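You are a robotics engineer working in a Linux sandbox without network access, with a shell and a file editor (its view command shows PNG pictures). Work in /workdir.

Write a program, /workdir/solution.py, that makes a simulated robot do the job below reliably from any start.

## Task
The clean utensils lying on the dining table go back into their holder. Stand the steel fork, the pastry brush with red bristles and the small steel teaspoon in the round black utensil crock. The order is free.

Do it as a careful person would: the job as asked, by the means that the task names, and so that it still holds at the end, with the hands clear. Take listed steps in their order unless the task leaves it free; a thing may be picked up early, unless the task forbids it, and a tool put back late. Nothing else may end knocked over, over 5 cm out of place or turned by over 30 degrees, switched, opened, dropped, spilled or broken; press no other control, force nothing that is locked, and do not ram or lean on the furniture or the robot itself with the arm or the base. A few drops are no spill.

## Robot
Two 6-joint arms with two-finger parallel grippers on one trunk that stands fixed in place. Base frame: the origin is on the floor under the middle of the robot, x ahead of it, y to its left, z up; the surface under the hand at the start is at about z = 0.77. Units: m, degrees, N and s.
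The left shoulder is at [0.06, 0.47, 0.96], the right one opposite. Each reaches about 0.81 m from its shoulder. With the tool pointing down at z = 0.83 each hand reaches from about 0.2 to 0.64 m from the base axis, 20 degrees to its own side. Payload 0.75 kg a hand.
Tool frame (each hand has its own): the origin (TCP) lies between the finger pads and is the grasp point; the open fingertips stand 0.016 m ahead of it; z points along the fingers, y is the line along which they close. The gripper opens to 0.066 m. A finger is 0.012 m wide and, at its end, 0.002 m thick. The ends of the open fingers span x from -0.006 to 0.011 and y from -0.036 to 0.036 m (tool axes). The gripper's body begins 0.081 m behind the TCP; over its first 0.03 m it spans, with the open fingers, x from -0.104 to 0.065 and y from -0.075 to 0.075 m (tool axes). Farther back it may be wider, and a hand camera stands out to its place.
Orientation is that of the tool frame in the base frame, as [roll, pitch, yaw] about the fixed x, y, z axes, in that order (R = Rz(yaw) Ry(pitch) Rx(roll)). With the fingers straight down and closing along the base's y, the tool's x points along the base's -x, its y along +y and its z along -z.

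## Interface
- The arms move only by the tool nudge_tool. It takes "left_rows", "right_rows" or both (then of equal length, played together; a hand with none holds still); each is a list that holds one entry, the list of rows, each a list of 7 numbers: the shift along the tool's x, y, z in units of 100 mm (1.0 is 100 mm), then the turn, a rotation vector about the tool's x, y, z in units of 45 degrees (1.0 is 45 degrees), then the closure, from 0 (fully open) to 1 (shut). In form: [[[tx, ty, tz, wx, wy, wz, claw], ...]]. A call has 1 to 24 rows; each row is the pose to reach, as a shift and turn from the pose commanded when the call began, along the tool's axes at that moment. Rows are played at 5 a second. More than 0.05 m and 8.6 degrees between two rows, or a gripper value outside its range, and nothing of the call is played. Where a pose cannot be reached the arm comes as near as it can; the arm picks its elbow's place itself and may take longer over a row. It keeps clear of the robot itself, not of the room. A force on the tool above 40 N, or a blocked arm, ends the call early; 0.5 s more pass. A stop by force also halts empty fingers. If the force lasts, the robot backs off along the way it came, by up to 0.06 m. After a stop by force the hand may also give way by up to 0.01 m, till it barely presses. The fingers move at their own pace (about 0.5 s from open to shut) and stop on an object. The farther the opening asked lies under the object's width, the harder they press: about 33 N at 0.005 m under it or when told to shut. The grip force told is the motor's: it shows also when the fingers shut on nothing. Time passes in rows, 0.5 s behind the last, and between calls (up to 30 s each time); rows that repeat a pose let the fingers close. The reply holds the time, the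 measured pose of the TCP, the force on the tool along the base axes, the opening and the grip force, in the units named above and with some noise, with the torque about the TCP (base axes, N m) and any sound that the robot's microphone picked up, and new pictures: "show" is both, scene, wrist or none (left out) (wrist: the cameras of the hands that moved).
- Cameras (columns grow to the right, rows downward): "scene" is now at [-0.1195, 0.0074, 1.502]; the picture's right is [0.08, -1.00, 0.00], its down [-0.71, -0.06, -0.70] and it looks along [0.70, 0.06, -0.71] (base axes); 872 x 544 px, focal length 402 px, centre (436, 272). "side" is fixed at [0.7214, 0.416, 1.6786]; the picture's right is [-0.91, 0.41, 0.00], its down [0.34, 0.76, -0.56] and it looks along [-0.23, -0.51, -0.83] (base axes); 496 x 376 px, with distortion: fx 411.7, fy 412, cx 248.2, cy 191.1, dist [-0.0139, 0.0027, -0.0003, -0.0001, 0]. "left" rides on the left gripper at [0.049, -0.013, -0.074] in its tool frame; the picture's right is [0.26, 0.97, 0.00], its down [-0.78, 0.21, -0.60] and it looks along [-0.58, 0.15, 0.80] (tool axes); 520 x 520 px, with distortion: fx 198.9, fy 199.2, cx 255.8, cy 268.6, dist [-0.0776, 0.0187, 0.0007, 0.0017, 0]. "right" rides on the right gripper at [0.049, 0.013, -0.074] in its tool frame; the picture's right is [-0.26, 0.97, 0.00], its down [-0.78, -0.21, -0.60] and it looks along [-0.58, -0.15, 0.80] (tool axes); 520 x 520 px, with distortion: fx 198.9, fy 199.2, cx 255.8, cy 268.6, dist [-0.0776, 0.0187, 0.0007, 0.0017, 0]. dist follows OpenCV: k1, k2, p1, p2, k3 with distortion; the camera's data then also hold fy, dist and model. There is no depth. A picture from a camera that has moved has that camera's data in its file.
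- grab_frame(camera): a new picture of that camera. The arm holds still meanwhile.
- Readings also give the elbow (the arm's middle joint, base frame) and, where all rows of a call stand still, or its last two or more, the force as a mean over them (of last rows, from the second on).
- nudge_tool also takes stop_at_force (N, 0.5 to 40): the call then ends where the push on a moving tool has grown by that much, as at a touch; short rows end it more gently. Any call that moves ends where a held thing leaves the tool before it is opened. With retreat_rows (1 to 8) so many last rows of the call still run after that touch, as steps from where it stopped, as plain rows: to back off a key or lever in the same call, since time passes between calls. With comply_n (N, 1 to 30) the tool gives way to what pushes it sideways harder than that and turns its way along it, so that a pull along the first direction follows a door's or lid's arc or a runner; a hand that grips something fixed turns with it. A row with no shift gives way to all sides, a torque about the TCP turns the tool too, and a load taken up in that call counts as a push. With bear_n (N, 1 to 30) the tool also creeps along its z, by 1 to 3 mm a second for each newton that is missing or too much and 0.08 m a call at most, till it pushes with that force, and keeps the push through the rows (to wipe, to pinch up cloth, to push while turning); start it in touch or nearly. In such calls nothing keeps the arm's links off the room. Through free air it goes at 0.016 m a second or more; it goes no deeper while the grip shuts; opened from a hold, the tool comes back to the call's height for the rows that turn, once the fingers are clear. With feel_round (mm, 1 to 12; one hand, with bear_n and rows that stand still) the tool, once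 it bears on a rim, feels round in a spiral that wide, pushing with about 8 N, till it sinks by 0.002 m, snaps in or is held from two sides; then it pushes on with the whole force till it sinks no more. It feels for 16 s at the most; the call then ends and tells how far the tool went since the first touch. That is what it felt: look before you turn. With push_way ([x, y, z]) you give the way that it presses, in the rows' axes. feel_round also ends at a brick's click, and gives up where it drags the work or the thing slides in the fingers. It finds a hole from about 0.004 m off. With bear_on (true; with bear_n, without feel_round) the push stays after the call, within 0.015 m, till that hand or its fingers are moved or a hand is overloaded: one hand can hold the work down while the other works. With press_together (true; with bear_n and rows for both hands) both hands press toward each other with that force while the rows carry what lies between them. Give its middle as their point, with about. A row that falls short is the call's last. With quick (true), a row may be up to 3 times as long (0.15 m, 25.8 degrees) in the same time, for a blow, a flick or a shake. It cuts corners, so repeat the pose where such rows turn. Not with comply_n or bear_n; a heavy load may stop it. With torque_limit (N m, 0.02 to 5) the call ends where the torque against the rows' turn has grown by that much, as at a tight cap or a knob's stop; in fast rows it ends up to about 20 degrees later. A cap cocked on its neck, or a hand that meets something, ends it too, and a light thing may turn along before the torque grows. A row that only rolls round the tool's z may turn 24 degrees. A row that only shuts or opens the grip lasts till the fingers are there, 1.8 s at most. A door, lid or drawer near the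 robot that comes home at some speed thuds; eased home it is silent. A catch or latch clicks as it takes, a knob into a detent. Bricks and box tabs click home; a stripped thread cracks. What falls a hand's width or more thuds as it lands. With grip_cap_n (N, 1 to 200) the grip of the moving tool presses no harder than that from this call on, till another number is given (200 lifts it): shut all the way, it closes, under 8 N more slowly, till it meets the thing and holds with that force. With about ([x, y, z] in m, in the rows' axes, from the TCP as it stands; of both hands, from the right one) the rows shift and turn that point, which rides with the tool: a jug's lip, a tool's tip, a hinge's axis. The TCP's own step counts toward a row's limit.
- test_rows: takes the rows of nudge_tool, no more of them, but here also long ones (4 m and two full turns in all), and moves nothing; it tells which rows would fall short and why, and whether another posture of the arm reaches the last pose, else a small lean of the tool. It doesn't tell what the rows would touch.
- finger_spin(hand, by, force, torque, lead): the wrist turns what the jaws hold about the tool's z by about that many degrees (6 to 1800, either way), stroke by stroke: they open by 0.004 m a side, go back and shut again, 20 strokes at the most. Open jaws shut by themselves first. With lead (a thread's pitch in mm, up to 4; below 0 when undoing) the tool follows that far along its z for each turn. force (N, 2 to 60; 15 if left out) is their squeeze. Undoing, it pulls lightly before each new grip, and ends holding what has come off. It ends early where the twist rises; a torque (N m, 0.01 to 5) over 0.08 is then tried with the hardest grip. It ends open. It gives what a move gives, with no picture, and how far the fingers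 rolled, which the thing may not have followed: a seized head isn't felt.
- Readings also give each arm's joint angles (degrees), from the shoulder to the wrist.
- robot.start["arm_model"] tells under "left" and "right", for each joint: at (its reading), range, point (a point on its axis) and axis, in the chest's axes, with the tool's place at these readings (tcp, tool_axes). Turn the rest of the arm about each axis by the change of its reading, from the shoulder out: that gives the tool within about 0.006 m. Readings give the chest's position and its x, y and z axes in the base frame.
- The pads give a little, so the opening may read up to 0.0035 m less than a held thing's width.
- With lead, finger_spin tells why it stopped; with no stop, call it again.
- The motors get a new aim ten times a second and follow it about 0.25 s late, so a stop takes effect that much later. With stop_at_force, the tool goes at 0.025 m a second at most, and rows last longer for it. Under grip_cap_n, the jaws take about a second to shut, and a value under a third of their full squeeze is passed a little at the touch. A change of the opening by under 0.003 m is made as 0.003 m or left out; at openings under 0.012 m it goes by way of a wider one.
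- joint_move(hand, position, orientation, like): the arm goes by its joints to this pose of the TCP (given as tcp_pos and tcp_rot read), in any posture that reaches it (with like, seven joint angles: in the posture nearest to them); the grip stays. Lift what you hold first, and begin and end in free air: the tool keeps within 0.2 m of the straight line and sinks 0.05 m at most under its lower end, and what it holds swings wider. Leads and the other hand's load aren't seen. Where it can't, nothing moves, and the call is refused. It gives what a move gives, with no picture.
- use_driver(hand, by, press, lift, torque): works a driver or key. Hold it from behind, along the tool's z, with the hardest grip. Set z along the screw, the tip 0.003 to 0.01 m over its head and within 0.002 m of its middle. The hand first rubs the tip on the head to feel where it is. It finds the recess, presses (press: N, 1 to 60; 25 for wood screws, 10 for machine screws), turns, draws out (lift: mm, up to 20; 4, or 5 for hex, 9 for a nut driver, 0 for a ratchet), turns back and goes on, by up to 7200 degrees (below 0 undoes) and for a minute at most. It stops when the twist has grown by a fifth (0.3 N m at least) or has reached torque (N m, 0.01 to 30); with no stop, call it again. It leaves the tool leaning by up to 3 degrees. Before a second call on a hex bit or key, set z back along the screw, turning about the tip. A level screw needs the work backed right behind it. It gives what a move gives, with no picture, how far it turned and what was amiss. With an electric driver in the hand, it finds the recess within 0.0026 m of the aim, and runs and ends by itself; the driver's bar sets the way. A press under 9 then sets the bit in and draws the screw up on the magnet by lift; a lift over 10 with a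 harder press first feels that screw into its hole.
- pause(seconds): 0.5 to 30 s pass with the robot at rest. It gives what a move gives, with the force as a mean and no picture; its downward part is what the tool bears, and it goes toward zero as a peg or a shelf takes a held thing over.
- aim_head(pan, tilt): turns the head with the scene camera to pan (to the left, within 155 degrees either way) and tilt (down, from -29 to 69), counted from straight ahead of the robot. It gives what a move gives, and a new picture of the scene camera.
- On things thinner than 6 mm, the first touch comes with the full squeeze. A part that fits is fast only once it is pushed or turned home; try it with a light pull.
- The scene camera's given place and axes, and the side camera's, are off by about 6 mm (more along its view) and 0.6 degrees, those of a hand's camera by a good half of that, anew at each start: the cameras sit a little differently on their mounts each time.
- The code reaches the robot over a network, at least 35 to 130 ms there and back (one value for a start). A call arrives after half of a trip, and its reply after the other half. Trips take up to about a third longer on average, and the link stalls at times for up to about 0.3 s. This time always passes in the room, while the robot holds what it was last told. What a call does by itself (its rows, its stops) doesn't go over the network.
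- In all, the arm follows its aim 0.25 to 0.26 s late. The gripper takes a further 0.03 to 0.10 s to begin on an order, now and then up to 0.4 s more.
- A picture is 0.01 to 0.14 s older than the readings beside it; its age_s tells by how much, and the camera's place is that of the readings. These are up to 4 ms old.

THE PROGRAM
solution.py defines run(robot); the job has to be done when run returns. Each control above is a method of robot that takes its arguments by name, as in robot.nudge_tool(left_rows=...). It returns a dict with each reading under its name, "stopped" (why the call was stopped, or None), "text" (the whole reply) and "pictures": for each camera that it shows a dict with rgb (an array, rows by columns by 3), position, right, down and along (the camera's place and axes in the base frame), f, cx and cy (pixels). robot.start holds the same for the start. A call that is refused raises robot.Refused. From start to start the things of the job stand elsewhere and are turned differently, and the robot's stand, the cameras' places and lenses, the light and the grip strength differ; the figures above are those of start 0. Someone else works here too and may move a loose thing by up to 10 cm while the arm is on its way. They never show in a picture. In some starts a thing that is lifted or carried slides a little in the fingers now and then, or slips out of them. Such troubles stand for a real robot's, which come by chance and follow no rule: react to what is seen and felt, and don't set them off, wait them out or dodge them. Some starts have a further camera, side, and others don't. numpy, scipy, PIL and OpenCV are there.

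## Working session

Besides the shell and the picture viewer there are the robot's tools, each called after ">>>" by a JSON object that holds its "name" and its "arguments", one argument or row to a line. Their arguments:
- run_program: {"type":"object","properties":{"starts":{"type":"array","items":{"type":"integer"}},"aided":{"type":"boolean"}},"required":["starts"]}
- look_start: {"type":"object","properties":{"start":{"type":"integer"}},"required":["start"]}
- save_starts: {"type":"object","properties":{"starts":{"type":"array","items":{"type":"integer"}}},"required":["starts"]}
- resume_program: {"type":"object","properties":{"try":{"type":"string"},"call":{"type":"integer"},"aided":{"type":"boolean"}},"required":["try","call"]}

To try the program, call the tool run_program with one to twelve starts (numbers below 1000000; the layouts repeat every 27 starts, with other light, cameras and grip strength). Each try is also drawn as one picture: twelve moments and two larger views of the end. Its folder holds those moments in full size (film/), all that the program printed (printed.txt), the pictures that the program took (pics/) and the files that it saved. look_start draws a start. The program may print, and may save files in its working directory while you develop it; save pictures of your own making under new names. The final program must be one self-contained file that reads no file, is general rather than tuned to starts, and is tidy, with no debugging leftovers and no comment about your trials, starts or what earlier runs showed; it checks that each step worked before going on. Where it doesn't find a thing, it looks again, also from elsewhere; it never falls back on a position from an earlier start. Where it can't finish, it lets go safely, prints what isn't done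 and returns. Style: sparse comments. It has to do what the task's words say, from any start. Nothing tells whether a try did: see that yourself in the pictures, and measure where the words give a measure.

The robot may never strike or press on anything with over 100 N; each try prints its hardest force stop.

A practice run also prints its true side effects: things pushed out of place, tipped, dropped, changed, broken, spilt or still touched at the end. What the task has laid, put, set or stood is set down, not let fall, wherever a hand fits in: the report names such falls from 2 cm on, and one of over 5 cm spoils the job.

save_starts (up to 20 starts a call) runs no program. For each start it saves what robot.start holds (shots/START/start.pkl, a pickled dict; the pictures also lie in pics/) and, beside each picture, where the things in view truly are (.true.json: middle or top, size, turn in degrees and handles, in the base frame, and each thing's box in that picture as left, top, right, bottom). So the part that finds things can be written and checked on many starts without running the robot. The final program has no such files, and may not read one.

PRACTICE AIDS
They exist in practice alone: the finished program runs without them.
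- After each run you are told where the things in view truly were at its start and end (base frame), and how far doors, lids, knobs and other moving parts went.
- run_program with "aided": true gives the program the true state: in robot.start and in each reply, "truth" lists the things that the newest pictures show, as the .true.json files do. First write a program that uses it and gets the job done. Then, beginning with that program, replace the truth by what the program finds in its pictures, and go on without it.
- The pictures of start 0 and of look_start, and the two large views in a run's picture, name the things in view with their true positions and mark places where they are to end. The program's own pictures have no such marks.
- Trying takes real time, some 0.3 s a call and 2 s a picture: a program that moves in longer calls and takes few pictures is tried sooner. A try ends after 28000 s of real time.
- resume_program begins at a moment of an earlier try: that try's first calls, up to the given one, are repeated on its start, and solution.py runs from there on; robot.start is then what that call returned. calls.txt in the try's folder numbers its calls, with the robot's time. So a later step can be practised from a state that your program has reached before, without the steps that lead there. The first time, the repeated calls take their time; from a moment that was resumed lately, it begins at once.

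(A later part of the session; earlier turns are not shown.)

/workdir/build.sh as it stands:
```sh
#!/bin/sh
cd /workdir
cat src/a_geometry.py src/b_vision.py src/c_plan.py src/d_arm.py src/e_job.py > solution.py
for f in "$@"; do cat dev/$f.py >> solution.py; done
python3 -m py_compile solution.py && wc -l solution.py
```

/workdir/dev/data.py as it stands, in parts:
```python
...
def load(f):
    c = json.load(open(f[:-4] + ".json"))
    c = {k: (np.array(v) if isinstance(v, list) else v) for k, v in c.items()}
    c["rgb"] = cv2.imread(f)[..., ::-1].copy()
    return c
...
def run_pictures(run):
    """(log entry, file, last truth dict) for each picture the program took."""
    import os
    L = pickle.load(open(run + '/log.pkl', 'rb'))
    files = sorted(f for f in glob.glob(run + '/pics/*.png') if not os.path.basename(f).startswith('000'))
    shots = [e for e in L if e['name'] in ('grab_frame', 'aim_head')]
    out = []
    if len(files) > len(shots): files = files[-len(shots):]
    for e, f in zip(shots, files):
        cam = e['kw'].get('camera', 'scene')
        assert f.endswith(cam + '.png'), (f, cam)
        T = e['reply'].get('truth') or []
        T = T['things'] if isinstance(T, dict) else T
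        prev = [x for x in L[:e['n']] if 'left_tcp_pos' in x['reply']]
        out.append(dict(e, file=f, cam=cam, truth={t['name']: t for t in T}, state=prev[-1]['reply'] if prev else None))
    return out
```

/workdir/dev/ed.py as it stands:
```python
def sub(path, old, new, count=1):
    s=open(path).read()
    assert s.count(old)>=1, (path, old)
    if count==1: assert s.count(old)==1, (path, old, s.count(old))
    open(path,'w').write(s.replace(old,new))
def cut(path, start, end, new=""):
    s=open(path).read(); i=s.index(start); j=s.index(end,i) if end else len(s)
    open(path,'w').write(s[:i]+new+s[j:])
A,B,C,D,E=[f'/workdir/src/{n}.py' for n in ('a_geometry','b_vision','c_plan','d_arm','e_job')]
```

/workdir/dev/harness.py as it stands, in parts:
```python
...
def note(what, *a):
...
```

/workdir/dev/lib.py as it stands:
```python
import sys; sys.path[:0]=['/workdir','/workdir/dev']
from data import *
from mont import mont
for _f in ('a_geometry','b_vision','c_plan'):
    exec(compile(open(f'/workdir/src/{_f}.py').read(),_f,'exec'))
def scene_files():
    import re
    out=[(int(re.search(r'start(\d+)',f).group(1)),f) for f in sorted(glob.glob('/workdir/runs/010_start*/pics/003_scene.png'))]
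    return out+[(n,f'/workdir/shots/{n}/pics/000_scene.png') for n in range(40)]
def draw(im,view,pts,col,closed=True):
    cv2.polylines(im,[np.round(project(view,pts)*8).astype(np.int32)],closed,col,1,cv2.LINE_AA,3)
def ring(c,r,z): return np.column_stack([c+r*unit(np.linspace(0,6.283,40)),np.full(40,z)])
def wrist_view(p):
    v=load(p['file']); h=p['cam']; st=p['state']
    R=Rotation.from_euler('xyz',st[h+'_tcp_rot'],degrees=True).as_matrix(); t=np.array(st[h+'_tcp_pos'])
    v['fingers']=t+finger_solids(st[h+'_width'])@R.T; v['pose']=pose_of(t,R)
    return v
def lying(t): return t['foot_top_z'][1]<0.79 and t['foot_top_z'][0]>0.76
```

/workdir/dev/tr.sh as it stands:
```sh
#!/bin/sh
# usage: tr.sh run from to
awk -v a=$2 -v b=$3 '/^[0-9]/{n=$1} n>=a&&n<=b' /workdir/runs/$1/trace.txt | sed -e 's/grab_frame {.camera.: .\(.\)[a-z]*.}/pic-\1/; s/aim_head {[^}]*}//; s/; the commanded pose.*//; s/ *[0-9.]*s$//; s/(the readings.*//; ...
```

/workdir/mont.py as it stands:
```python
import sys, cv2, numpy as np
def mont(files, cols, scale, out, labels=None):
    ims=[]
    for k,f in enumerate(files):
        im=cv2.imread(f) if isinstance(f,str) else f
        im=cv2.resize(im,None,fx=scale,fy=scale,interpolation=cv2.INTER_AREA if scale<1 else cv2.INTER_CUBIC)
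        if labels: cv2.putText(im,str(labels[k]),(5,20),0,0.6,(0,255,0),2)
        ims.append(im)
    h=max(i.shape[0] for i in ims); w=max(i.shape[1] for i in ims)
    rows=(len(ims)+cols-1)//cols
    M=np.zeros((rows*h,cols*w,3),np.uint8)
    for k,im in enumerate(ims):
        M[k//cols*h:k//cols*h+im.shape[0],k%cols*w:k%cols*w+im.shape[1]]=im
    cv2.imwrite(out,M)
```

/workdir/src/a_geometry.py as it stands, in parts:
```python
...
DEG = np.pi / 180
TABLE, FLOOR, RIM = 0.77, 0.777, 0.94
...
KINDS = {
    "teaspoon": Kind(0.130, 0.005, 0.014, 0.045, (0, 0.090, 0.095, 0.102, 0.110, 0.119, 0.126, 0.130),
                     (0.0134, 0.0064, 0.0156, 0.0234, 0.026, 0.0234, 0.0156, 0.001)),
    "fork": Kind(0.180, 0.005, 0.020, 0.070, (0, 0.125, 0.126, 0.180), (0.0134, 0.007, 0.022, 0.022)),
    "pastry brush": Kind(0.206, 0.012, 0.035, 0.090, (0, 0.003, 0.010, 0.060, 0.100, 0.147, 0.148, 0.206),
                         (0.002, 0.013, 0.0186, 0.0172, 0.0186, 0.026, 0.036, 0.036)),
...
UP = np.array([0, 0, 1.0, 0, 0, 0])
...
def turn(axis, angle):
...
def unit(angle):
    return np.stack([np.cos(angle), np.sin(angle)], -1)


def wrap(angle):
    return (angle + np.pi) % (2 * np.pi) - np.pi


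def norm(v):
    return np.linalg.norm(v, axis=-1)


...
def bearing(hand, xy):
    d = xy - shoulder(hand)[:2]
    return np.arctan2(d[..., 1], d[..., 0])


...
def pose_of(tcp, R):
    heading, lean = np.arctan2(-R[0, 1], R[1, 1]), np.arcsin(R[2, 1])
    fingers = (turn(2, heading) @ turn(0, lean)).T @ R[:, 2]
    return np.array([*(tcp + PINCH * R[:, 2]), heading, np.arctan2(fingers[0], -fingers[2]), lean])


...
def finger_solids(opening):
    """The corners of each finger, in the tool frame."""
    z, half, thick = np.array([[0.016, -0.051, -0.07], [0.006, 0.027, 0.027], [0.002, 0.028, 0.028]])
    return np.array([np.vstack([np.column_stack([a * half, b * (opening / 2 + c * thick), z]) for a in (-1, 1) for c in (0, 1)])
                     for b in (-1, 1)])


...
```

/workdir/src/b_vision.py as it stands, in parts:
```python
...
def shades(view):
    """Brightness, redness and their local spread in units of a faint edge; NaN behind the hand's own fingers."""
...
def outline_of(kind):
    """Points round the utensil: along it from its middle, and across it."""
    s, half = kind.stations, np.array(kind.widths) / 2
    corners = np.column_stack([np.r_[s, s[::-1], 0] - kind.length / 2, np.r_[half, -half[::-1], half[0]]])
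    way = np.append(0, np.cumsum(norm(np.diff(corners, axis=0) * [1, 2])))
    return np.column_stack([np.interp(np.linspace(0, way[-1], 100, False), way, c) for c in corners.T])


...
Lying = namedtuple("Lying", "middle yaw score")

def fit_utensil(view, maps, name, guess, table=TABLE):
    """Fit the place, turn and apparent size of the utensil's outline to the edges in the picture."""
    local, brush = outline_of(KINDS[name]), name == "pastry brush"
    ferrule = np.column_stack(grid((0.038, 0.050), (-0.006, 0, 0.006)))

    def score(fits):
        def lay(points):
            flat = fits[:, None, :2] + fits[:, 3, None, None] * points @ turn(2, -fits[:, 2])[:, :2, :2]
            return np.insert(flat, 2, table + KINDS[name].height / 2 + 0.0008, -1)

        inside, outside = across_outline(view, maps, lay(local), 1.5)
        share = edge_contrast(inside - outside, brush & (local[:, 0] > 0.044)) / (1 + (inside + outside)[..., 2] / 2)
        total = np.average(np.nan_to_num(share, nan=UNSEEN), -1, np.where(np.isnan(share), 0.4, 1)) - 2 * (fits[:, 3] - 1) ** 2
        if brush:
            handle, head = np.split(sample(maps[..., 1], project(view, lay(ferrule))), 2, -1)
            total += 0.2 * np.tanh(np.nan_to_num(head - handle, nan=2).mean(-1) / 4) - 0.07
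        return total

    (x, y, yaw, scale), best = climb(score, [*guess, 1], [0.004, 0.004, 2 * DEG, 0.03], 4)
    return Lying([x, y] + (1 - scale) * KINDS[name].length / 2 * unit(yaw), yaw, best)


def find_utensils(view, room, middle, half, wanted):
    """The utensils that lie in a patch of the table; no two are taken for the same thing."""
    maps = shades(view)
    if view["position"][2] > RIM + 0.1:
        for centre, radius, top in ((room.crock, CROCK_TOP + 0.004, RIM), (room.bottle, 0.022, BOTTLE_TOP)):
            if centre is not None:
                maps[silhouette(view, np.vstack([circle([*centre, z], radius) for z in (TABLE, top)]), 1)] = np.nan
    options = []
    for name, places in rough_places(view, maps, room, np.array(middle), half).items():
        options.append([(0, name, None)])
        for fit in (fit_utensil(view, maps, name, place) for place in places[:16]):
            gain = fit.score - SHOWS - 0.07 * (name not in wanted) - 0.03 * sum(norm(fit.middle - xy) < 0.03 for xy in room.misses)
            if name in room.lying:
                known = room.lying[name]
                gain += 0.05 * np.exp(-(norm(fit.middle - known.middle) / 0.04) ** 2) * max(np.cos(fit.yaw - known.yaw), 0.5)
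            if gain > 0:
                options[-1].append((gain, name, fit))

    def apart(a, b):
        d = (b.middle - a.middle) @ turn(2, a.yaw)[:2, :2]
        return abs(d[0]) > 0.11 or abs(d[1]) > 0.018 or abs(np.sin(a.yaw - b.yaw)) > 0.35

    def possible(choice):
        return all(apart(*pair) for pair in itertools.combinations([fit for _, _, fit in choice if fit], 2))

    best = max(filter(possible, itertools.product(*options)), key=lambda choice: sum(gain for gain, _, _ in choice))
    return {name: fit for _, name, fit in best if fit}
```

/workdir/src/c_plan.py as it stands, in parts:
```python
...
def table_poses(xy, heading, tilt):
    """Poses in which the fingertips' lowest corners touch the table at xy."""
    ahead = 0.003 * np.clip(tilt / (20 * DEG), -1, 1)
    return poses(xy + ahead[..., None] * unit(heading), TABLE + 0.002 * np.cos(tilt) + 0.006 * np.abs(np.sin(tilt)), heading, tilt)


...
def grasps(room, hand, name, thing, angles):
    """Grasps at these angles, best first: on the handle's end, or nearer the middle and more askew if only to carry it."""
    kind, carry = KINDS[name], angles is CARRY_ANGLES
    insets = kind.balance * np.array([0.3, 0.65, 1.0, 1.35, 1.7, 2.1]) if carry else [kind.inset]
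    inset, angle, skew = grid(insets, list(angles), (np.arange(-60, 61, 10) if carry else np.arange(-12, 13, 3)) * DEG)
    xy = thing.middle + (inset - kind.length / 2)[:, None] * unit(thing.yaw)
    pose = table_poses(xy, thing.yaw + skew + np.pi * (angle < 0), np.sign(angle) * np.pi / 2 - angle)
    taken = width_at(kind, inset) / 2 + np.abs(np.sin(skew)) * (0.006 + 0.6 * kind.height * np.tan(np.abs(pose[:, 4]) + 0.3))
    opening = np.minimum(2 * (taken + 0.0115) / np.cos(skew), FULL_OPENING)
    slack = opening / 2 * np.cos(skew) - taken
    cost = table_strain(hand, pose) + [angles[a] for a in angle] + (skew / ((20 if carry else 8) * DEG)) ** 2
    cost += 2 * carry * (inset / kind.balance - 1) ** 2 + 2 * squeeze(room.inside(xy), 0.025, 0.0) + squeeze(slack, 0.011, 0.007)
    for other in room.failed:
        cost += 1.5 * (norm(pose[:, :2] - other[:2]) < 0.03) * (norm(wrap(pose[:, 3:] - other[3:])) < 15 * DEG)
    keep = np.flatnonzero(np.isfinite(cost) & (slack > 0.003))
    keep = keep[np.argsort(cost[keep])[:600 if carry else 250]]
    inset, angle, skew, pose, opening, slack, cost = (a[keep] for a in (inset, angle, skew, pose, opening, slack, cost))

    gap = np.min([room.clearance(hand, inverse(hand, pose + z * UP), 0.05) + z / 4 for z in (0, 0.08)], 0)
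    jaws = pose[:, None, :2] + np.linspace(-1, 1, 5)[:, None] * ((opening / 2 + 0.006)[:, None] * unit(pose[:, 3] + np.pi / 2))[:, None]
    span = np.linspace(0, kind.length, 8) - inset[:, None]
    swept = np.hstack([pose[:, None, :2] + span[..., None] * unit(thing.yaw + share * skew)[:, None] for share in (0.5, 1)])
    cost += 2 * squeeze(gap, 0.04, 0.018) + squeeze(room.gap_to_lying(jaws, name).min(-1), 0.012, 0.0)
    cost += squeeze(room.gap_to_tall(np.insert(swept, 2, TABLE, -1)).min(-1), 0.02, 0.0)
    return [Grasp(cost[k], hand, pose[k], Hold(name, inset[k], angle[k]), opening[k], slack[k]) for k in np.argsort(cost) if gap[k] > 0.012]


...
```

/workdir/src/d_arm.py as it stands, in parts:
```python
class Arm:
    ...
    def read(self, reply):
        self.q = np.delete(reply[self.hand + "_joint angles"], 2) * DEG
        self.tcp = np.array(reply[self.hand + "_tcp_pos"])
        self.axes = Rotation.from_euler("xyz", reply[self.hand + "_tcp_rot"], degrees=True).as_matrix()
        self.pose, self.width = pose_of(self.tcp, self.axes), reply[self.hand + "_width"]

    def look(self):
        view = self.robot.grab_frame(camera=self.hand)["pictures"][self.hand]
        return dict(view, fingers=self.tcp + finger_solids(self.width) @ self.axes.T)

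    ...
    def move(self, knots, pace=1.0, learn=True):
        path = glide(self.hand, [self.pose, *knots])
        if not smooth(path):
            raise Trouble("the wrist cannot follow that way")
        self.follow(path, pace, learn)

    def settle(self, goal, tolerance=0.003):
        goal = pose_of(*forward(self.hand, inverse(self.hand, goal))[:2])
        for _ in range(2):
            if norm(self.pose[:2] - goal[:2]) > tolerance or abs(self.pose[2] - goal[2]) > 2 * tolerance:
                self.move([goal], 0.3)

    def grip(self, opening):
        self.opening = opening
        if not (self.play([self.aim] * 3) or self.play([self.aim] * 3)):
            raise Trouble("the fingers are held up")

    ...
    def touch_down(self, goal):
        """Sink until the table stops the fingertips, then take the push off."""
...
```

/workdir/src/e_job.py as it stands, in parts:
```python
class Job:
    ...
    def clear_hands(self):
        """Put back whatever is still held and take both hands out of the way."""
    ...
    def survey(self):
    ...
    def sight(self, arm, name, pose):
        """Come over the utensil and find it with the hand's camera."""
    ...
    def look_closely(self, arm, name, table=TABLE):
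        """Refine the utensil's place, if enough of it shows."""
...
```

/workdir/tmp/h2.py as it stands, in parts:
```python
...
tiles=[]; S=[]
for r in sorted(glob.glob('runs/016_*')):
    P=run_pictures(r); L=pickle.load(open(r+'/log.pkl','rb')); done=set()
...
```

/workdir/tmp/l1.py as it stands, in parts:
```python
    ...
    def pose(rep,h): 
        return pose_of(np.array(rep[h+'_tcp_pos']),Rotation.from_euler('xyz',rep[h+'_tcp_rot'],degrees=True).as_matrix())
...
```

```bash
cd /workdir && dev/tr.sh 021_start206 0 85
```

```text
1 _exp>survey te [0.767, 0.374, 0.772] y71 z[0.77, 0.775]
# survey [ 0.6635 -0.1425] {te(0.753 0.363 y67 s0.50) fo(0.470 -0.001 y68 s0.57) pa(0.476 0.137 y173 s0.56)} 0.6833
2 _exp>sight>travel l t37 r22 [0.7567 0.3614 0.8697] h-9 t37.7 l0.2 F35 w0.0660 g0 miss [ 0.3 -0.8 2. ] 
3 _exp>sight>look pic-l te [0.767, 0.374, 0.772] y71 z[0.77, 0.775]
# sight (0.756 0.375 y71 s0.51)
4 _exp>move l t40 r8 [0.7603 0.3739 0.8080] h-8 t38.1 l-0.3 F10 w0.0360 g0 miss [ 1.2 -1. 5.2] 
5 _exp>look_closely>look pic-l te [0.767, 0.374, 0.772] y71 z[0.77, 0.775]
# closely (0.754 0.379 y73 s0.45)
6 _exp>grip l t41 r3 [0.7593 0.3742 0.8055] h-8 t38.1 l-0.3 F4 w0.0000 g25
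7 _exp>settle>move l t42 r3 [0.7563 0.3771 0.7957] h-8 t38.2 l-0.1 F12 w0.0000 g24 miss [-0.8 -1.8 -0.1] 
8 _exp>touch_down>move l t44 r4 [0.7567 0.3784 0.7821] h-8 t37.9 l0.1 F28 w0.0000 g25 miss [-0.3 -0.6 1.3] 
9 _exp>touch_down l t45 r3 [0.7577 0.3786 0.7806] h-8 t38.2 l0.1 F16 w0.0000 g25
10 _exp>touch_down l t46 r3 [0.7576 0.3786 0.7765] h-8 t38.2 l0.1 F17 w0.0000 g25
11 _exp>touch_down l t47 r3 [0.7576 0.3788 0.7724] h-7 t38.1 l-0.2 F20 w0.0000 g25
12 _exp>touch_down l t48 r3 [0.7576 0.3794 0.7688] h-7 t38.2 l-0.0 F23 w0.0000 g25
13 _exp>touch_down l t50 r3 [0.7589 0.3793 0.7687] h-7 t38.5 l-0.0 F22 w0.0000 g25
14 _exp>touch_down l t50 r2 [0.7589 0.3793 0.7689] h-8 t38.2 l-0.0 F28 w0.0000 g25
15 _exp>look pic-l te [0.767, 0.374, 0.772] y71 z[0.77, 0.775]
16 _exp>move l t54 r17 [0.7221 0.3837 0.7686] h-7 t39.0 l-0.2 F26 w0.0000 g25 miss [ 2.9 -0.8 7.7] 
17 _exp>look pic-l te [0.767, 0.374, 0.772] y71 z[0.77, 0.775]
18 _exp>move l t57 r8 [0.7205 0.3829 0.8456] h-7 t38.6 l-0.5 F10 w0.0000 g25 miss [-1.6 -0.9 -3.1] 
19 _exp>clear_hands>travel l t61 r20 [0.2708 0.4499 1.1184] h0 t0.2 l-0.2 F10 w0.0000 g25 miss [ 0.8 -0.1 -1.6] 
20 _exp>clear_hands>rest_at>hop l t62 r0 [0.2697 0.4498 1.1187] h0 t0.0 l-0.2 F2 w0.0000 g25
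21 _exp>survey te [0.767, 0.374, 0.772] y71 z[0.77, 0.775]
# survey [ 0.665 -0.1425] {te(0.753 0.363 y67 s0.50) fo(0.470 0.000 y68 s0.56) pa(0.476 0.137 y173 s0.56)} 0.6805
22 _exp>sight>travel l t71 r22 [0.7732 0.4080 0.8676] h-5 t37.6 l-0.2 F32 w0.0660 g0 miss [-2.1 -0.6 -0.2] 
23 _exp>sight>look pic-l te [0.767, 0.374, 0.772] y71 z[0.77, 0.775]
# sight (0.756 0.367 y72 s0.46)
24 _exp>move l t74 r8 [0.7746 0.4131 0.8043] h-5 t37.9 l0.1 F10 w0.0360 g0 miss [-0.1 -0.7 1.5] 
25 _exp>look_closely>look pic-l te [0.767, 0.374, 0.772] y71 z[0.77, 0.775]
# closely (0.758 0.383 y73 s0.43)
26 _exp>grip l t75 r3 [0.7742 0.4142 0.8015] h-4 t38.0 l0.2 F9 w0.0000 g25
27 _exp>settle>move l t77 r4 [0.7743 0.4289 0.7942] h-4 t38.1 l0.3 F12 w0.0000 g25 miss [-1. -1.2 -1.6] 
28 _exp>touch_down>move l t78 r4 [0.7758 0.4299 0.7829] h-3 t38.3 l-0.0 F24 w0.0000 g25 miss [ 0.4 -0.2 2.1] 
29 _exp>touch_down l t79 r3 [0.7759 0.4299 0.7792] h-3 t38.4 l0.0 F24 w0.0000 g26
30 _exp>touch_down l t80 r3 [0.7759 0.4302 0.7755] h-3 t38.4 l0.0 F22 w0.0000 g25
31 _exp>touch_down l t82 r3 [0.7759 0.4304 0.7700] h-3 t38.3 l-0.0 F30 w0.0000 g25
32 _exp>touch_down l t83 r3 [0.7767 0.4304 0.7690] h-3 t38.5 l0.0 F28 w0.0000 g25
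33 _exp>touch_down l t84 r3 [0.7766 0.4304 0.7691] h-3 t38.5 l0.0 F6 w0.0000 g25
34 _exp>look pic-l te [0.767, 0.374, 0.772] y71 z[0.77, 0.775]
35 _exp>move l t88 r19 [0.7402 0.4325 0.7687] h-3 t39.4 l-0.2 F29 w0.0000 g26 miss [ 3.5 -0.1 7.5] 
36 _exp>look pic-l te [0.767, 0.374, 0.772] y71 z[0.77, 0.775]
37 _exp>move l t90 r8 [0.7389 0.4327 0.8452] h-3 t39.2 l-0.3 F10 w0.0000 g25 miss [-1.2 0.2 -3.5] 
38 _exp>clear_hands>travel l t95 r21 [0.2709 0.4497 1.1190] h0 t0.4 l-0.1 F10 w0.0000 g25 miss [ 0.9 -0.3 -1. ] 
39 _exp>clear_hands>rest_at>hop l t96 r0 [0.2696 0.4498 1.1196] h0 t-0.0 l0.0 F4 w0.0000 g25
40 _exp>survey te [0.767, 0.374, 0.772] y71 z[0.77, 0.775]
# survey [ 0.665 -0.1425] {te(0.753 0.363 y67 s0.51) fo(0.470 0.000 y68 s0.56) pa(0.476 0.137 y173 s0.56)} 0.6819
41 _exp>sight>travel l t105 r21 [0.7373 0.3215 0.8686] h-12 t37.6 l-0.1 F29 w0.0656 g0 miss [-1.1 1. 0.8] 
42 _exp>sight>look pic-l te [0.767, 0.374, 0.772] y71 z[0.77, 0.775]
# sight (0.753 0.374 y71 s0.49)
43 _exp>move l t109 r8 [0.7400 0.3298 0.8035] h-12 t37.9 l0.1 F8 w0.0355 g0 miss [-1. -0.8 0.7] 
44 _exp>look_closely>look pic-l te [0.767, 0.374, 0.772] y71 z[0.77, 0.775]
# closely (0.749 0.375 y72 s0.42)
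45 _exp>grip l t110 r3 [0.7395 0.3302 0.8008] h-12 t37.6 l0.1 F15 w0.0000 g24
46 _exp>touch_down>move l t112 r5 [0.7375 0.3312 0.7818] h-12 t37.9 l0.1 F9 w0.0000 g25 miss [-0.5 -0.3 1. ] 
47 _exp>touch_down l t113 r3 [0.7369 0.3313 0.7761] h-12 t37.8 l0.0 F5 w0.0000 g25
48 _exp>touch_down l t114 r3 [0.7368 0.3316 0.7718] h-12 t37.8 l0.0 F6 w0.0000 g24
49 _exp>touch_down l t115 r3 [0.7366 0.3317 0.7686] h-12 t37.8 l0.0 F7 w0.0000 g25
50 _exp>touch_down l t116 r3 [0.7372 0.3316 0.7687] h-12 t38.0 l0.0 F13 w0.0000 g26
51 _exp>touch_down l t118 r2 [0.7375 0.3316 0.7686] h-12 t38.1 l-0.1 F8 w0.0000 g25
52 _exp>look pic-l te [0.767, 0.374, 0.772] y71 z[0.77, 0.775]
53 _exp>move l t121 r16 [0.7009 0.3396 0.7683] h-11 t38.9 l-0.5 F26 w0.0000 g25 miss [2.6 0. 4.7] 
54 _exp>look pic-l te [0.767, 0.374, 0.772] y71 z[0.77, 0.775]
55 _exp>move l t124 r8 [0.6987 0.3398 0.8434] h-11 t38.5 l-0.4 F9 w0.0000 g25 miss [-2.2 0.2 -4.9] 
56 _exp>clear_hands>travel l t128 r20 [0.2695 0.4490 1.1186] h-0 t0.1 l-0.0 F9 w0.0000 g25 miss [-0.5 -1. -1.4] 
57 _exp>clear_hands>rest_at>hop l t129 r0 [0.2694 0.4500 1.1193] h-0 t0.0 l-0.1 F5 w0.0000 g25
58 _exp>survey te [0.767, 0.374, 0.772] y71 z[0.77, 0.775]
# survey [ 0.6635 -0.1425] {te(0.753 0.363 y67 s0.51) fo(0.470 -0.000 y68 s0.56) pa(0.476 0.137 y173 s0.56)} 0.6840
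```

```bash
cd /workdir && cat > dev/e10.py <<'E'


def _exp(robot):
    job = Job(robot)
    job.clear_hands(); job.survey()
    name = "teaspoon"; room = job.room; arm = job.arms["left"]
    for share, press, stroke, beyond in ((0.0, 0.006, -0.03, 0.0), (-0.2, 0.006, -0.04, 0.012), (0.38, 0.006, -0.03, 0), (0.0, 0.003, -0.04, 0.012)):
        kind = KINDS[name]
        def goal(by=0):
            t = room.lying[name]
            xy = t.middle + share * kind.length * unit(t.yaw)
            h = bearing("left", xy)
            return table_poses(xy + by * unit(h), h, np.array(38 * DEG))
        job.sight(arm, name, goal())
        arm.opening = 0
        g = goal(-0.03)
        arm.move([g + 0.07 * UP, g + 0.018 * UP], 0.4)
        arm.touch_down(g)
        dz = arm.pose[2] - g[2]
        job.look_closely(arm, name, TABLE + dz)
        g = goal(beyond) + dz * UP
        arm.move([arm.pose + 0.018 * UP, g + 0.018 * UP], 0.4)
        arm.settle(g + 0.018 * UP)
        arm.touch_down(g + 0.004 * UP)
        note("above", arm.pose[2] - g[2])
        arm.look()
        start = arm.pose - press * UP
        arm.move([start, start + [*stroke * unit(start[3]), 0, 0, 0, 0]], 0.2, False)
        arm.look()
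        arm.move([arm.pose + 0.08 * UP], 0.5, False)
        job.clear_hands(); job.survey()


_run = _exp
E
./build.sh harness e10
```

```text
1216 solution.py
```

>>> {"name": "resume_program", "arguments": {
  "try": "runs/016_start206",
  "call": 12,
  "aided": true
}}

```text
start 206: the program crashed; ended at 92 s after 34 calls; force stops 0; side effects: none; picture: runs/022_start206/film.png
truly, at the start (base frame, m): teaspoon middle [0.708, 0.308, 0.772], turned 71.0 degrees; utensil crock middle [0.657, -0.135, 0.855], turned 13.0 degrees; pastry brush middle [0.476, 0.15, 0.776], turned 172.0 degrees; fork middle [0.473, 0.013, 0.772], turned 67.0 degrees
truly, at the end (base frame, m): teaspoon middle [0.767, 0.374, 0.772], turned 71.0 degrees; utensil crock middle [0.657, -0.135, 0.855], turned 13.0 degrees; pastry brush middle [0.476, 0.15, 0.776], turned 172.0 degrees; fork middle [0.473, 0.013, 0.772], turned 67.0 degrees; mustard bottle middle [0.77, 0.148, 0.812], turned 180.0 degrees
Traceback (most recent call last):
  File "solution.py", line 1180, in run
    _run(_Proxy(robot))
    ~~~~^^^^^^^^^^^^^^^
  File "solution.py", line 1202, in _exp
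    job.look_closely(arm, name, TABLE + dz)
    ~~~~~~~~~~~~~~~~^^^^^^^^^^^^^^^^^^^^^^^
  File "solution.py", line 928, in look_closely
    raise Trouble("it is no longer there")
<run_path>.Trouble: it is no longer there
```

```bash
cd /workdir && dev/tr.sh 022_start206 0 125 | grep -v "touch_down l\|clear_hands"
```

```text
1 _exp>survey te [0.767, 0.374, 0.772] y71 z[0.77, 0.775]
# survey [ 0.6635 -0.1425] {te(0.753 0.363 y67 s0.50) fo(0.470 -0.001 y68 s0.57) pa(0.476 0.137 y173 s0.56)} 0.6833
2 _exp>sight>travel l t39 r22 [0.7568 0.3614 0.8674] h-9 t37.9 l0.2 F34 w0.0660 g0 miss [ 0.4 -0.8 2.1] 
3 _exp>sight>look pic-l te [0.767, 0.374, 0.772] y71 z[0.77, 0.775]
# sight (0.757 0.375 y71 s0.51)
4 _exp>move l t43 r14 [0.7296 0.3796 0.7954] h-8 t37.8 l0.1 F6 w0.0000 g23 miss [-0.3 0.7 2.2] 
5 _exp>touch_down>move l t45 r4 [0.7300 0.3788 0.7806] h-8 t38.1 l-0.1 F7 w0.0000 g24 miss [ 0. -0.1 2.3] 
11 _exp>look_closely>look pic-l te [0.767, 0.374, 0.772] y71 z[0.77, 0.775]
# closely (0.748 0.382 y74 s0.32)
12 _exp>move l t54 r12 [0.7592 0.3755 0.7880] h-8 t38.1 l-0.2 F32 w0.0000 g23 miss [-0.5 0.6 1.3] 
13 _exp>touch_down>move l t55 r3 [0.7599 0.3758 0.7766] h-8 t37.9 l-0.1 F29 w0.0000 g23 miss [0.3 1. 0.8] 
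# above 0.0003
18 _exp>look pic-l te [0.767, 0.374, 0.772] y71 z[0.77, 0.775]
19 _exp>move l t63 r15 [0.7344 0.3804 0.7685] h-7 t38.7 l0.1 F29 w0.0000 g23 miss [2.8 0.3 5.4] 
20 _exp>look pic-l te [0.767, 0.374, 0.772] y71 z[0.77, 0.775]
21 _exp>move l t65 r8 [0.7341 0.3812 0.8451] h-8 t38.2 l0.1 F10 w0.0000 g23 miss [-0.3 0.8 -3.4] 
24 _exp>survey te [0.767, 0.374, 0.772] y71 z[0.77, 0.775]
# survey [ 0.665 -0.1425] {te(0.753 0.363 y67 s0.51) fo(0.470 0.000 y68 s0.56) pa(0.476 0.137 y173 s0.55)} 0.6843
25 _exp>sight>travel l t80 r21 [0.7448 0.3384 0.8636] h-11 t37.5 l-0.1 F31 w0.0660 g0 miss [-1.7 -0.2 -1.7] 
26 _exp>sight>look pic-l te [0.767, 0.374, 0.772] y71 z[0.77, 0.775]
# sight (0.751 0.365 y72 s0.42)
27 _exp>move l t85 r14 [0.7154 0.3458 0.7931] h-11 t38.0 l-0.1 F5 w0.0000 g25 miss [-0.8 0.6 -0.2] 
28 _exp>touch_down>move l t86 r4 [0.7145 0.3468 0.7779] h-11 t37.7 l0.2 F22 w0.0000 g24 miss [-1.7 1.6 -0.3] 
34 _exp>look_closely>look pic-l te [0.767, 0.374, 0.772] y71 z[0.77, 0.775]
# closely (0.746 0.355 y73 s0.19)
```

```bash
cd /workdir && cat > tmp/o1.py <<'E'
exec(open('/workdir/dev/lib.py').read())
run=sys.argv[1]; name=sys.argv[2]; dz=float(sys.argv[3])
ims=[]
for p in run_pictures('runs/'+run):
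    if str(p['n']) not in sys.argv[4:]: continue
    v=wrist_view(p); im=cv2.imread(p['file']); t=p['truth'][name]
    o=outline_of(KINDS[name])
    def lay(m,yaw,z): return np.insert(m+o@turn(2,-yaw)[:2,:2],2,z,-1)
    draw(im,v,lay(np.array(t['centre'][:2]),t['yaw']*DEG,TABLE+dz+0.003),(0,255,0))
    maps=shades(v)
    fits=[fit_utensil(v,maps,name,[*(np.array(t['centre'][:2])+[a,b]),t['yaw']*DEG],TABLE+dz) for a in np.arange(-.02,.021,.005) for b in (-.01,0,.01)]
    f=max(fits,key=lambda f:f.score); print(p['n'],np.round(v['pose'][:3],4),t['centre'],np.round(f.middle,4),'%.0f %.2f'%(f.yaw/DEG,f.score), np.round(v['position'],3))
    draw(im,v,lay(f.middle,f.yaw,TABLE+dz+0.003),(255,0,0))
    ims.append(cv2.resize(im[60:420,80:440],None,fx=1.5,fy=1.5,interpolation=cv2.INTER_CUBIC))
cv2.imwrite('tmp/m.png',np.hstack(ims))
E
python3 tmp/o1.py 022_start206 teaspoon -0.0065 3 11 18
```

```text
3 [0.7568 0.3614 0.8674] [0.767, 0.374, 0.772] [0.7603 0.3729] 71 0.52 [0.664 0.363 0.907]
11 [0.73   0.3786 0.7687] [0.767, 0.374, 0.772] [0.748  0.3816] 74 0.32 [0.637 0.379 0.808]
18 [0.7613 0.3761 0.7691] [0.767, 0.374, 0.772] [0.7574 0.3777] 74 0.36 [0.669 0.376 0.809]
```

View /workdir/tmp/m.png

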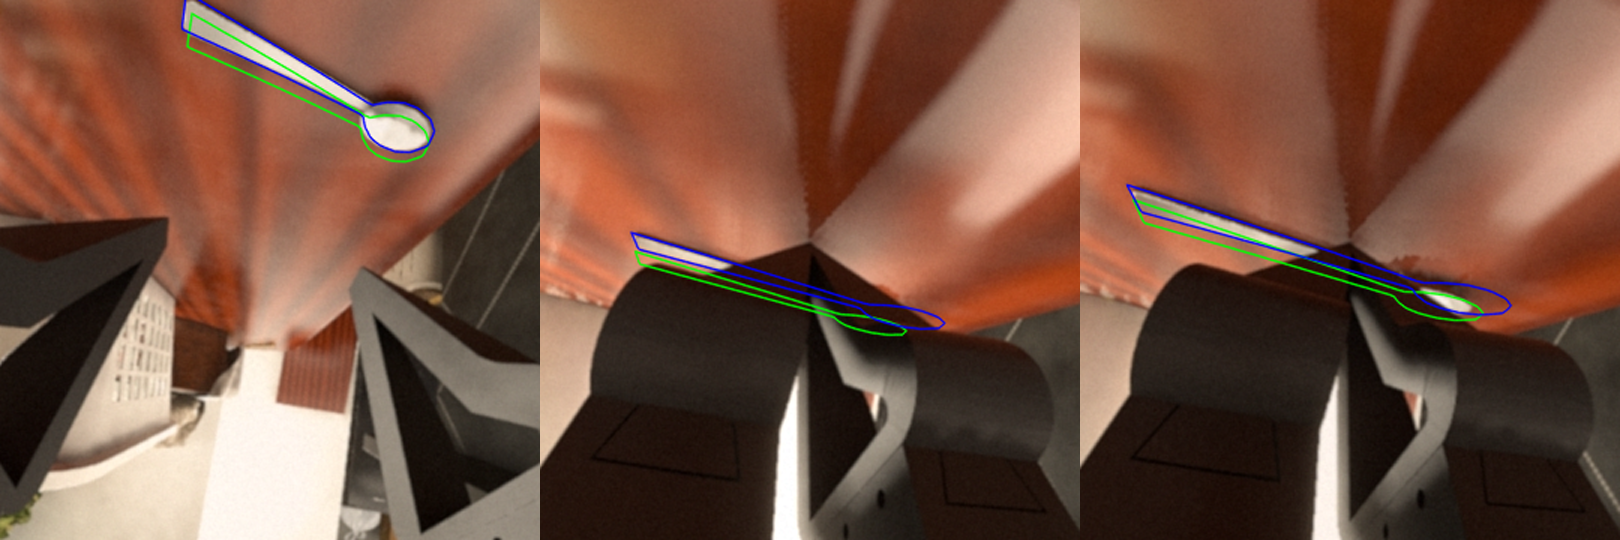

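```bash
cd /workdir && cat > tmp/o2.py <<'E'
exec(open('/workdir/dev/lib.py').read())
src=open('src/b_vision.py').read()
f=src[src.index('def fit_utensil'):src.index('def find_utensils')].replace('def fit_utensil','def fit2').replace('return Lying([x, y] + (1 - scale) * KINDS[name].length / 2 * unit(yaw), yaw, best)','return np.array([x,y,yaw,scale,best])').replace('- 2 * (fits[:, 3] - 1) ** 2','- PRIOR * (fits[:, 3] - 1) ** 2')
exec(f)
PRIOR=float(sys.argv[1])
for run in sys.argv[2:]:
  L=pickle.load(open('runs/'+run+'/log.pkl','rb'))
  for p in run_pictures('runs/'+run):
    d=p.get('data',{}); o=(d.get('sight') or d.get('closely') or [None])[0]
    if not o: continue
    name=min((k for k in KINDS if k in p['truth']),key=lambda k:norm(np.array(p['truth'][k]['centre'][:2])-o['middle']))
    v=wrist_view(p); t=p['truth'][name]; maps=shades(v)
    if v['pose'][4]<25*DEG or v['pose'][2]<0.79: continue
    F=max([fit2(v,maps,name,[*(o['middle']+s*unit(o['yaw'])),o['yaw']]) for s in (0,0.008,-0.008)],key=lambda f:f[4])
    c=v['position'][:2]; u=unit(v['pose'][3]); tr=np.array(t['centre'][:2])
    print(run[4:],p['n'],name[:2],'z%.3f t%.0f sk%3.0f'%(v['pose'][2],v['pose'][4]/DEG,wrap(2*(v['pose'][3]-o['yaw']))/2/DEG),'plain %5.1f scaled %5.1f'%((F[:2]-tr)@u*1e3,(c+(F[:2]-c)/F[3]-tr)@u*1e3),'scale %.3f dz %.1f s%.2f'%(F[3],(v['position'][2]-TABLE)*(1-1/F[3])*1e3,F[4]))
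E
python3 tmp/o2.py 0.5 020_start206 021_start206 016_start197 016_start201 016_start204 016_start213 016_start216
```

```text
start206 3 te z0.868 t40 sk-55 plain  -2.6 scaled  -3.0 scale 1.004 dz 0.5 s0.51
start206 8 te z0.865 t35 sk-55 plain  -4.0 scaled  -7.0 scale 1.022 dz 3.1 s0.52
start206 10 te z0.803 t40 sk-59 plain  -4.5 scaled   4.7 scale 0.902 dz -7.5 s0.42
start206 25 te z0.869 t35 sk-55 plain  -3.3 scaled  -2.4 scale 0.993 dz -1.1 s0.49
start206 27 te z0.803 t40 sk-58 plain  -5.6 scaled  -1.3 scale 0.951 dz -3.6 s0.44
start206 42 te z0.866 t30 sk-33 plain -11.0 scaled  -5.8 scale 0.962 dz -5.8 s0.57
start206 44 te z0.805 t30 sk-40 plain -15.8 scaled  -3.2 scale 0.902 dz -9.4 s0.49
start206 166 te z0.865 t30 sk -1 plain  -9.7 scaled  -8.2 scale 0.989 dz -1.7 s0.50
start206 168 te z0.805 t30 sk  1 plain -11.9 scaled  -7.3 scale 0.966 dz -3.1 s0.47
start206 3 te z0.870 t38 sk-80 plain -11.4 scaled  -5.7 scale 0.940 dz -8.9 s0.51
start206 5 te z0.808 t38 sk-80 plain -14.7 scaled  -6.0 scale 0.906 dz -8.0 s0.46
start206 23 te z0.868 t38 sk-77 plain  -8.0 scaled  -2.9 scale 0.940 dz -8.8 s0.51
start206 25 te z0.804 t38 sk-77 plain -11.4 scaled  -3.5 scale 0.906 dz -7.7 s0.44
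start206 42 te z0.869 t38 sk-83 plain -14.3 scaled  -8.2 scale 0.940 dz -8.9 s0.49
start206 44 te z0.803 t38 sk-84 plain -19.0 scaled  -8.4 scale 0.895 dz -8.6 s0.43
start197 27 te z0.863 t30 sk -4 plain  -2.9 scaled   3.6 scale 0.955 dz -6.9 s0.47
start197 29 te z0.807 t30 sk -4 plain  -6.0 scaled   2.2 scale 0.940 dz -5.7 s0.37
start201 30 te z0.864 t30 sk -2 plain   1.9 scaled   0.3 scale 1.011 dz 1.6 s0.60
start201 32 te z0.805 t30 sk  0 plain   4.6 scaled   0.6 scale 1.030 dz 2.6 s0.54
start201 53 te z0.866 t30 sk -2 plain   1.8 scaled   0.2 scale 1.011 dz 1.7 s0.60
start201 55 te z0.806 t30 sk  0 plain   4.3 scaled   0.8 scale 1.026 dz 2.3 s0.54
start201 71 te z0.806 t25 sk  0 plain  -1.3 scaled   6.9 scale 0.940 dz -6.1 s0.45
start204 6 te z0.864 t40 sk -6 plain   1.7 scaled  -6.4 scale 1.060 dz 7.5 s0.51
start204 8 te z0.804 t40 sk -6 plain -32.5 scaled  -9.2 scale 0.884 dz -9.4 s0.22
start204 43 te z0.864 t35 sk -2 plain   2.8 scaled  -6.0 scale 1.064 dz 8.4 s0.53
start204 45 te z0.806 t35 sk -3 plain   5.1 scaled  -8.6 scale 1.105 dz 7.7 s0.47
start213 32 te z0.864 t35 sk  2 plain   4.6 scaled  -1.4 scale 1.041 dz 5.5 s0.61
start213 34 te z0.807 t35 sk  1 plain  44.9 scaled  54.2 scale 0.936 dz -5.6 s0.11
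start213 43 te z0.805 t25 sk  0 plain   4.1 scaled  -1.1 scale 1.041 dz 3.8 s0.58
start213 70 fo z0.864 t38 sk 42 plain  22.5 scaled  15.0 scale 1.056 dz 7.1 s0.54
start213 74 fo z0.827 t40 sk 42 plain  24.6 scaled  10.6 scale 1.128 dz 10.7 s0.50
start213 87 fo z0.856 t37 sk 42 plain  23.6 scaled  11.0 scale 1.109 dz 12.4 s0.54
start213 90 fo z0.819 t39 sk 42 plain  23.2 scaled  12.2 scale 1.113 dz 8.7 s0.52
start213 128 pa z0.868 t30 sk  2 plain  -1.2 scaled  13.4 scale 0.914 dz -14.2 s0.48
start213 130 pa z0.807 t30 sk  3 plain  -3.8 scaled   5.5 scale 0.940 dz -5.7 s0.43
start213 177 fo z0.872 t38 sk 90 plain  15.1 scaled   7.0 scale 1.083 dz 10.7 s0.52
start213 180 fo z0.811 t39 sk 88 plain  15.2 scaled   5.2 scale 1.116 dz 8.2 s0.48
start213 196 fo z0.860 t38 sk 89 plain  15.0 scaled   8.0 scale 1.068 dz 8.2 s0.53
start213 198 fo z0.811 t38 sk 87 plain  15.2 scaled   2.0 scale 1.143 dz 9.9 s0.53
start213 215 fo z0.855 t37 sk-76 plain  12.2 scaled   9.5 scale 1.034 dz 4.1 s0.47
start213 218 fo z0.811 t39 sk-76 plain  10.5 scaled   1.6 scale 1.169 dz 11.4 s0.43
start213 230 fo z0.858 t37 sk 89 plain  14.9 scaled   6.1 scale 1.086 dz 10.2 s0.53
start213 232 fo z0.821 t39 sk 88 plain  14.7 scaled   2.6 scale 1.146 dz 11.3 s0.53
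start213 249 fo z0.857 t37 sk-75 plain  10.7 scaled   2.4 scale 1.090 dz 10.6 s0.49
start213 252 fo z0.811 t39 sk-77 plain  12.4 scaled  -0.8 scale 1.157 dz 10.7 s0.50
start216 31 te z0.865 t35 sk -1 plain  -0.8 scaled   0.2 scale 0.993 dz -1.1 s0.57
start216 33 te z0.805 t35 sk -0 plain  -0.8 scaled   1.8 scale 0.981 dz -1.5 s0.52
```

```bash
cd /workdir && cat > tmp/o3.py <<'E'
exec(open('/workdir/dev/lib.py').read())
src=open('src/b_vision.py').read()
f=src[src.index('def fit_utensil'):src.index('def find_utensils')].replace('def fit_utensil','def fit2').replace('return Lying([x, y] + (1 - scale) * KINDS[name].length / 2 * unit(yaw), yaw, best)','return np.array([x,y,yaw,scale,best])').replace('- 2 * (fits[:, 3] - 1) ** 2','- PRIOR * (fits[:, 3] - 1) ** 2')
exec(f)
R=[]
for run in sorted(glob.glob('runs/016_*'))+['runs/020_start206']:
  P=run_pictures(run)
  for i,p in enumerate(P):
    if 'touch' not in p.get('data',{}) or 'touch' in P[i-1].get('data',{}): continue
    g=P[i-1]['data']['refit'][0]; name=g['hold']['name']; K=KINDS[name]; ins=g['hold']['inset']
    fin=p['data']['closely'][0]; tgt=fin['middle']+(ins-K.length/2)*unit(fin['yaw']); dz=p['data']['touch'][2]
    row=[dz*1e3]
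    for q in (P[i-2],P[i-1]):
      o=(q['data'].get('sight') or q['data'].get('closely'))[0]; v=wrist_view(q); maps=shades(v); u=unit(v['pose'][3]); c=v['position'][:2]
      row.append((o['middle']+(ins-K.length/2)*unit(o['yaw'])-tgt)@u*1e3)
      for PRIOR in (2,0.5):
        F=max([fit2(v,maps,name,[*(o['middle']+s*unit(o['yaw'])),o['yaw']]) for s in (0,0.008,-0.008)],key=lambda f:f[4])
        row+=[(c+(F[:2]-c)/F[3]+(ins-K.length/2)*unit(F[2])-tgt)@u*1e3,(v['position'][2]-TABLE)*(1-1/F[3])*1e3]
    R.append(row); print(run[-3:],p['n'],name[:2],'t%3.0f b%4.0f'%(g['pose'][4]/DEG,g['hold']['angle']/DEG),np.round(row).astype(int))
R=np.array(R); print('rms',np.round(np.sqrt((R**2).mean(0)),1)); print('mean',np.round(R.mean(0),1)); print('dz corr',np.round(np.corrcoef(R.T)[0],2))
E
python3 tmp/o3.py
```

```text
197 12 te t  5 b  85 [1 0 0 3 0 3 0 0 3 0 3]
197 36 te t 30 b  60 [-4  0  4 -7  4 -7 -2  2 -6  2 -6]
197 67 fo t-30 b -60 [-11  11  13 -22  13 -22   3   5 -16   5 -21]
197 94 pa t 15 b  75 [ 3 -1 -1  2 -1  2  3  3 -1  3 -1]
201 14 te t-35 b -55 [-1 -1 -2  7 -2  7  0 -2  8 -2  8]
201 38 te t 30 b  60 [3 1 0 2 0 2 3 0 3 0 3]
201 61 te t 30 b  60 [3 1 0 2 0 2 2 0 2 0 2]
201 76 te t 25 b  65 [ 3  0  3 -6  3 -6  2  5 -4  6 -6]
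201 107 fo t-15 b -75 [-2 -1 -3  5 -3  5 -1 -3  4 -3  4]
201 134 pa t 15 b  75 [  0 -14 -15   8 -15   8  -3  -5   3  -5   3]
201 151 pa t-30 b -60 [-1  8  6  9  6 10 -1 -1 -1 -1 -1]
204 25 te t-25 b 115 [-5  4  6  9  6  9  3  5  9  5  9]
204 51 te t 35 b  55 [  2 -10 -15   8 -15   8   0 -18   8 -18   8]
204 80 fo t-15 b -75 [-1 -2 -3  5 -3  5 -5 -5  1 -5  1]
204 108 pa t-30 b 120 [ -2 -11  -4   8  -4   8 -11  -4   6  -4   6]
204 135 pa t-20 b -70 [-1  5  3  7  3  7 -2 -2  1 -2  1]
206 73 fo t-20 b -70 [ 2 -2 -3 10 -3 10  0  0  1  0  1]
206 100 pa t  0 b -90 [ 0  6  6  1  6  1  4  9 -4  9 -4]
206 123 pa t 25 b  65 [ 4 13 22 -9 22 -9 17 16 -1 19 -3]
207 13 te t 20 b  70 [ 1 -1 -1 -1 -1 -1  0  0  0  0  0]
207 47 te t-30 b -60 [ -7   5   6  -8   6  -8   1   2  -9   1 -10]
207 73 fo t 30 b-120 [ 1  8 20 -9 20 -9  6 21 -7 21 -7]
207 90 fo t-30 b 120 [-3  4 -1 -8 -1 -8  5 -1 -8 -1 -8]
207 115 fo t-20 b -70 [ 3  1  0 10  0 10 -3 -3  0  1  6]
207 144 pa t-25 b -65 [-1 10 10  0 10  0  7  8 -3  8 -3]
208 13 te t 15 b  75 [ 1 -2 -3  7 -3  7 -1 -2  4 -2  5]
208 47 te t-20 b -70 [-1  1  0  5  0  5  0 -2  3 -2  3]
208 102 te t-20 b -70 [-1  2  0  4  0  4  0 -1  3 -1  3]
208 128 te t-35 b -55 [1 3 3 7 3 7 1 1 6 1 6]
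208 155 fo t 20 b  70 [  6  -8 -12  15 -13  15  -1  -4   7 -16  12]
208 196 pa t 20 b-110 [2 2 7 0 7 0 7 5 1 5 1]
208 219 pa t-25 b -65 [ 5  3  2  2  3  3  0  1 -1  1 -1]
213 14 te t-15 b -75 [-2  2  2  1  2  1 -1 -1 -1 -1 -1]
213 49 te t 25 b  65 [3 3 1 5 1 5 3 1 4 1 4]
213 113 pa t -5 b  95 [ 0 -1 -7  3 -7  3 -9 -8  0 -8  0]
213 136 pa t 30 b  60 [  2   1  12 -14  12 -14   1   5  -6   5  -6]
213 157 pa t-30 b -60 [-2 11 10  3 10  3  2  2 -7  2 -7]
216 13 te t 10 b-100 [ 0 -1  1 -4  1 -4 -2  1 -4  1 -4]
216 40 te t 35 b  55 [-2 -5 -5 -1 -5 -1 -4 -3 -2 -3 -2]
216 70 fo t-30 b 120 [-4  5  5 -4  5 -4  4  2 -3  2 -3]
216 96 fo t-25 b -65 [0 2 1 2 1 2 0 0 0 0 0]
216 124 pa t-25 b -65 [-1 -1  1 -7  1 -7  3  2 -4  2 -4]
206 17 te t 40 b  50 [-1 -2 -4  3 -4  3  0  1 -2  9 -8]
206 34 te t 40 b  50 [ 0  3  4 -1  4 -1  3  5 -4  5 -4]
206 51 te t 30 b  60 [-5  0  3 -6  3 -6 -1  4 -7  6 -9]
206 66 fo t 20 b  70 [5 5 4 3 4 3 4 3 2 3 2]
206 97 pa t  0 b -90 [ 0  5  5  1  5  1  3  5 -2 11 -6]
206 119 pa t 20 b  70 [ 5 11 11 -2 11 -3  9  9  0  9  0]
206 151 te t-35 b -55 [-6  6  5 -4  5 -4  2  1 -4  1 -4]
206 174 te t 30 b  60 [ 2  2  3 -2  3 -2  2  4 -3  4 -3]
rms [3.2 5.6 7.2 6.8 7.3 6.9 4.3 5.8 4.9 6.7 5.8]
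mean [-0.   1.7  2.   0.9  2.   0.9  1.   1.3 -0.6  1.6 -0.8]
dz corr [ 1.   -0.18 -0.16  0.41 -0.16  0.41  0.19  0.02  0.48 -0.04  0.53]
```

```bash
cd /workdir && python3 - <<'E'
exec(open('/workdir/dev/ed.py').read())
sub(B,'''    return Lying([x, y] + (1 - scale) * KINDS[name].length / 2 * unit(yaw), yaw, best)
''','''    # Lying across the view, its apparent size tells its range; lying along it, the handle's end is what counts.
    across = abs(unit(yaw) @ view.get("jaws", np.zeros(2)))
    shift = across * ([x, y] - view["position"][:2]) / scale + (1 - across) * KINDS[name].length / 2 * unit(yaw)
    return Lying([x, y] + (1 - scale) * shift, yaw, best)
''')
sub(D,'''return dict(view, fingers=self.tcp + finger_solids(self.width) @ self.axes.T)''','''return dict(view, fingers=self.tcp + finger_solids(self.width) @ self.axes.T, jaws=self.axes[:2, 1])''')
sub(C,'''    keep = np.flatnonzero(np.isfinite(cost) & (slack > 0.003))
''','''    overhang = np.minimum(inset, kind.length - inset) - 1.5 * taken * np.abs(np.tan(skew))
    keep = np.flatnonzero(np.isfinite(cost) & (slack > 0.004) & (overhang > 0.01))
''')
sub('dev/lib.py',"v['pose']=pose_of(t,R)","v['pose']=pose_of(t,R); v['jaws']=R[:2,1]")
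E
cat > dev/e10.py <<'E'


def _exp(robot):
    job = Job(robot)
    job.clear_hands(); job.survey()
    name = "teaspoon"; room = job.room; arm = job.arms["left"]
    for share, press, stroke, beyond in ((0.0, 0.006, -0.02, 0.003), (-0.2, 0.006, -0.04, 0.014), (0.38, 0.006, -0.03, 0), (0.0, 0.003, -0.04, 0.014)):
        kind = KINDS[name]
        def goal(by=0):
            t = room.lying[name]
            xy = t.middle + share * kind.length * unit(t.yaw)
            h = bearing("left", xy)
            return table_poses(xy + by * unit(h), h, np.array(38 * DEG))
        job.sight(arm, name, goal())
        arm.move([goal() + 0.07 * UP, goal() + 0.03 * UP], 0.4)
        job.look_closely(arm, name)
        arm.grip(0)
        g = goal(beyond)
        arm.settle(g + 0.018 * UP)
        arm.touch_down(g)
        note("above", arm.pose[2] - g[2])
        arm.look()
        start = arm.pose - press * UP
        arm.move([start, start + [*stroke * unit(start[3]), 0, 0, 0, 0]], 0.2, False)
        arm.look()
        arm.move([arm.pose + 0.08 * UP], 0.5, False)
        job.clear_hands(); job.survey()


_run = _exp
E
./build.sh harness e10
```

```text
1216 solution.py
```

>>> {"name": "resume_program", "arguments": {
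  "try": "runs/016_start206",
  "call": 12,
  "aided": true
}}

```text
start 206: the program ran to its end; ended at 163 s after 74 calls; force stops 0; side effects: none; picture: runs/023_start206/film.png
truly, at the start (base frame, m): teaspoon middle [0.708, 0.308, 0.772], turned 71.0 degrees; utensil crock middle [0.657, -0.135, 0.855], turned 13.0 degrees; pastry brush middle [0.476, 0.15, 0.776], turned 172.0 degrees; fork middle [0.473, 0.013, 0.772], turned 67.0 degrees
truly, at the end (base frame, m): teaspoon middle [0.694, 0.384, 0.772], turned 63.0 degrees; utensil crock middle [0.657, -0.135, 0.855], turned 13.0 degrees; pastry brush middle [0.476, 0.15, 0.776], turned 172.0 degrees; fork middle [0.473, 0.013, 0.772], turned 67.0 degrees
```

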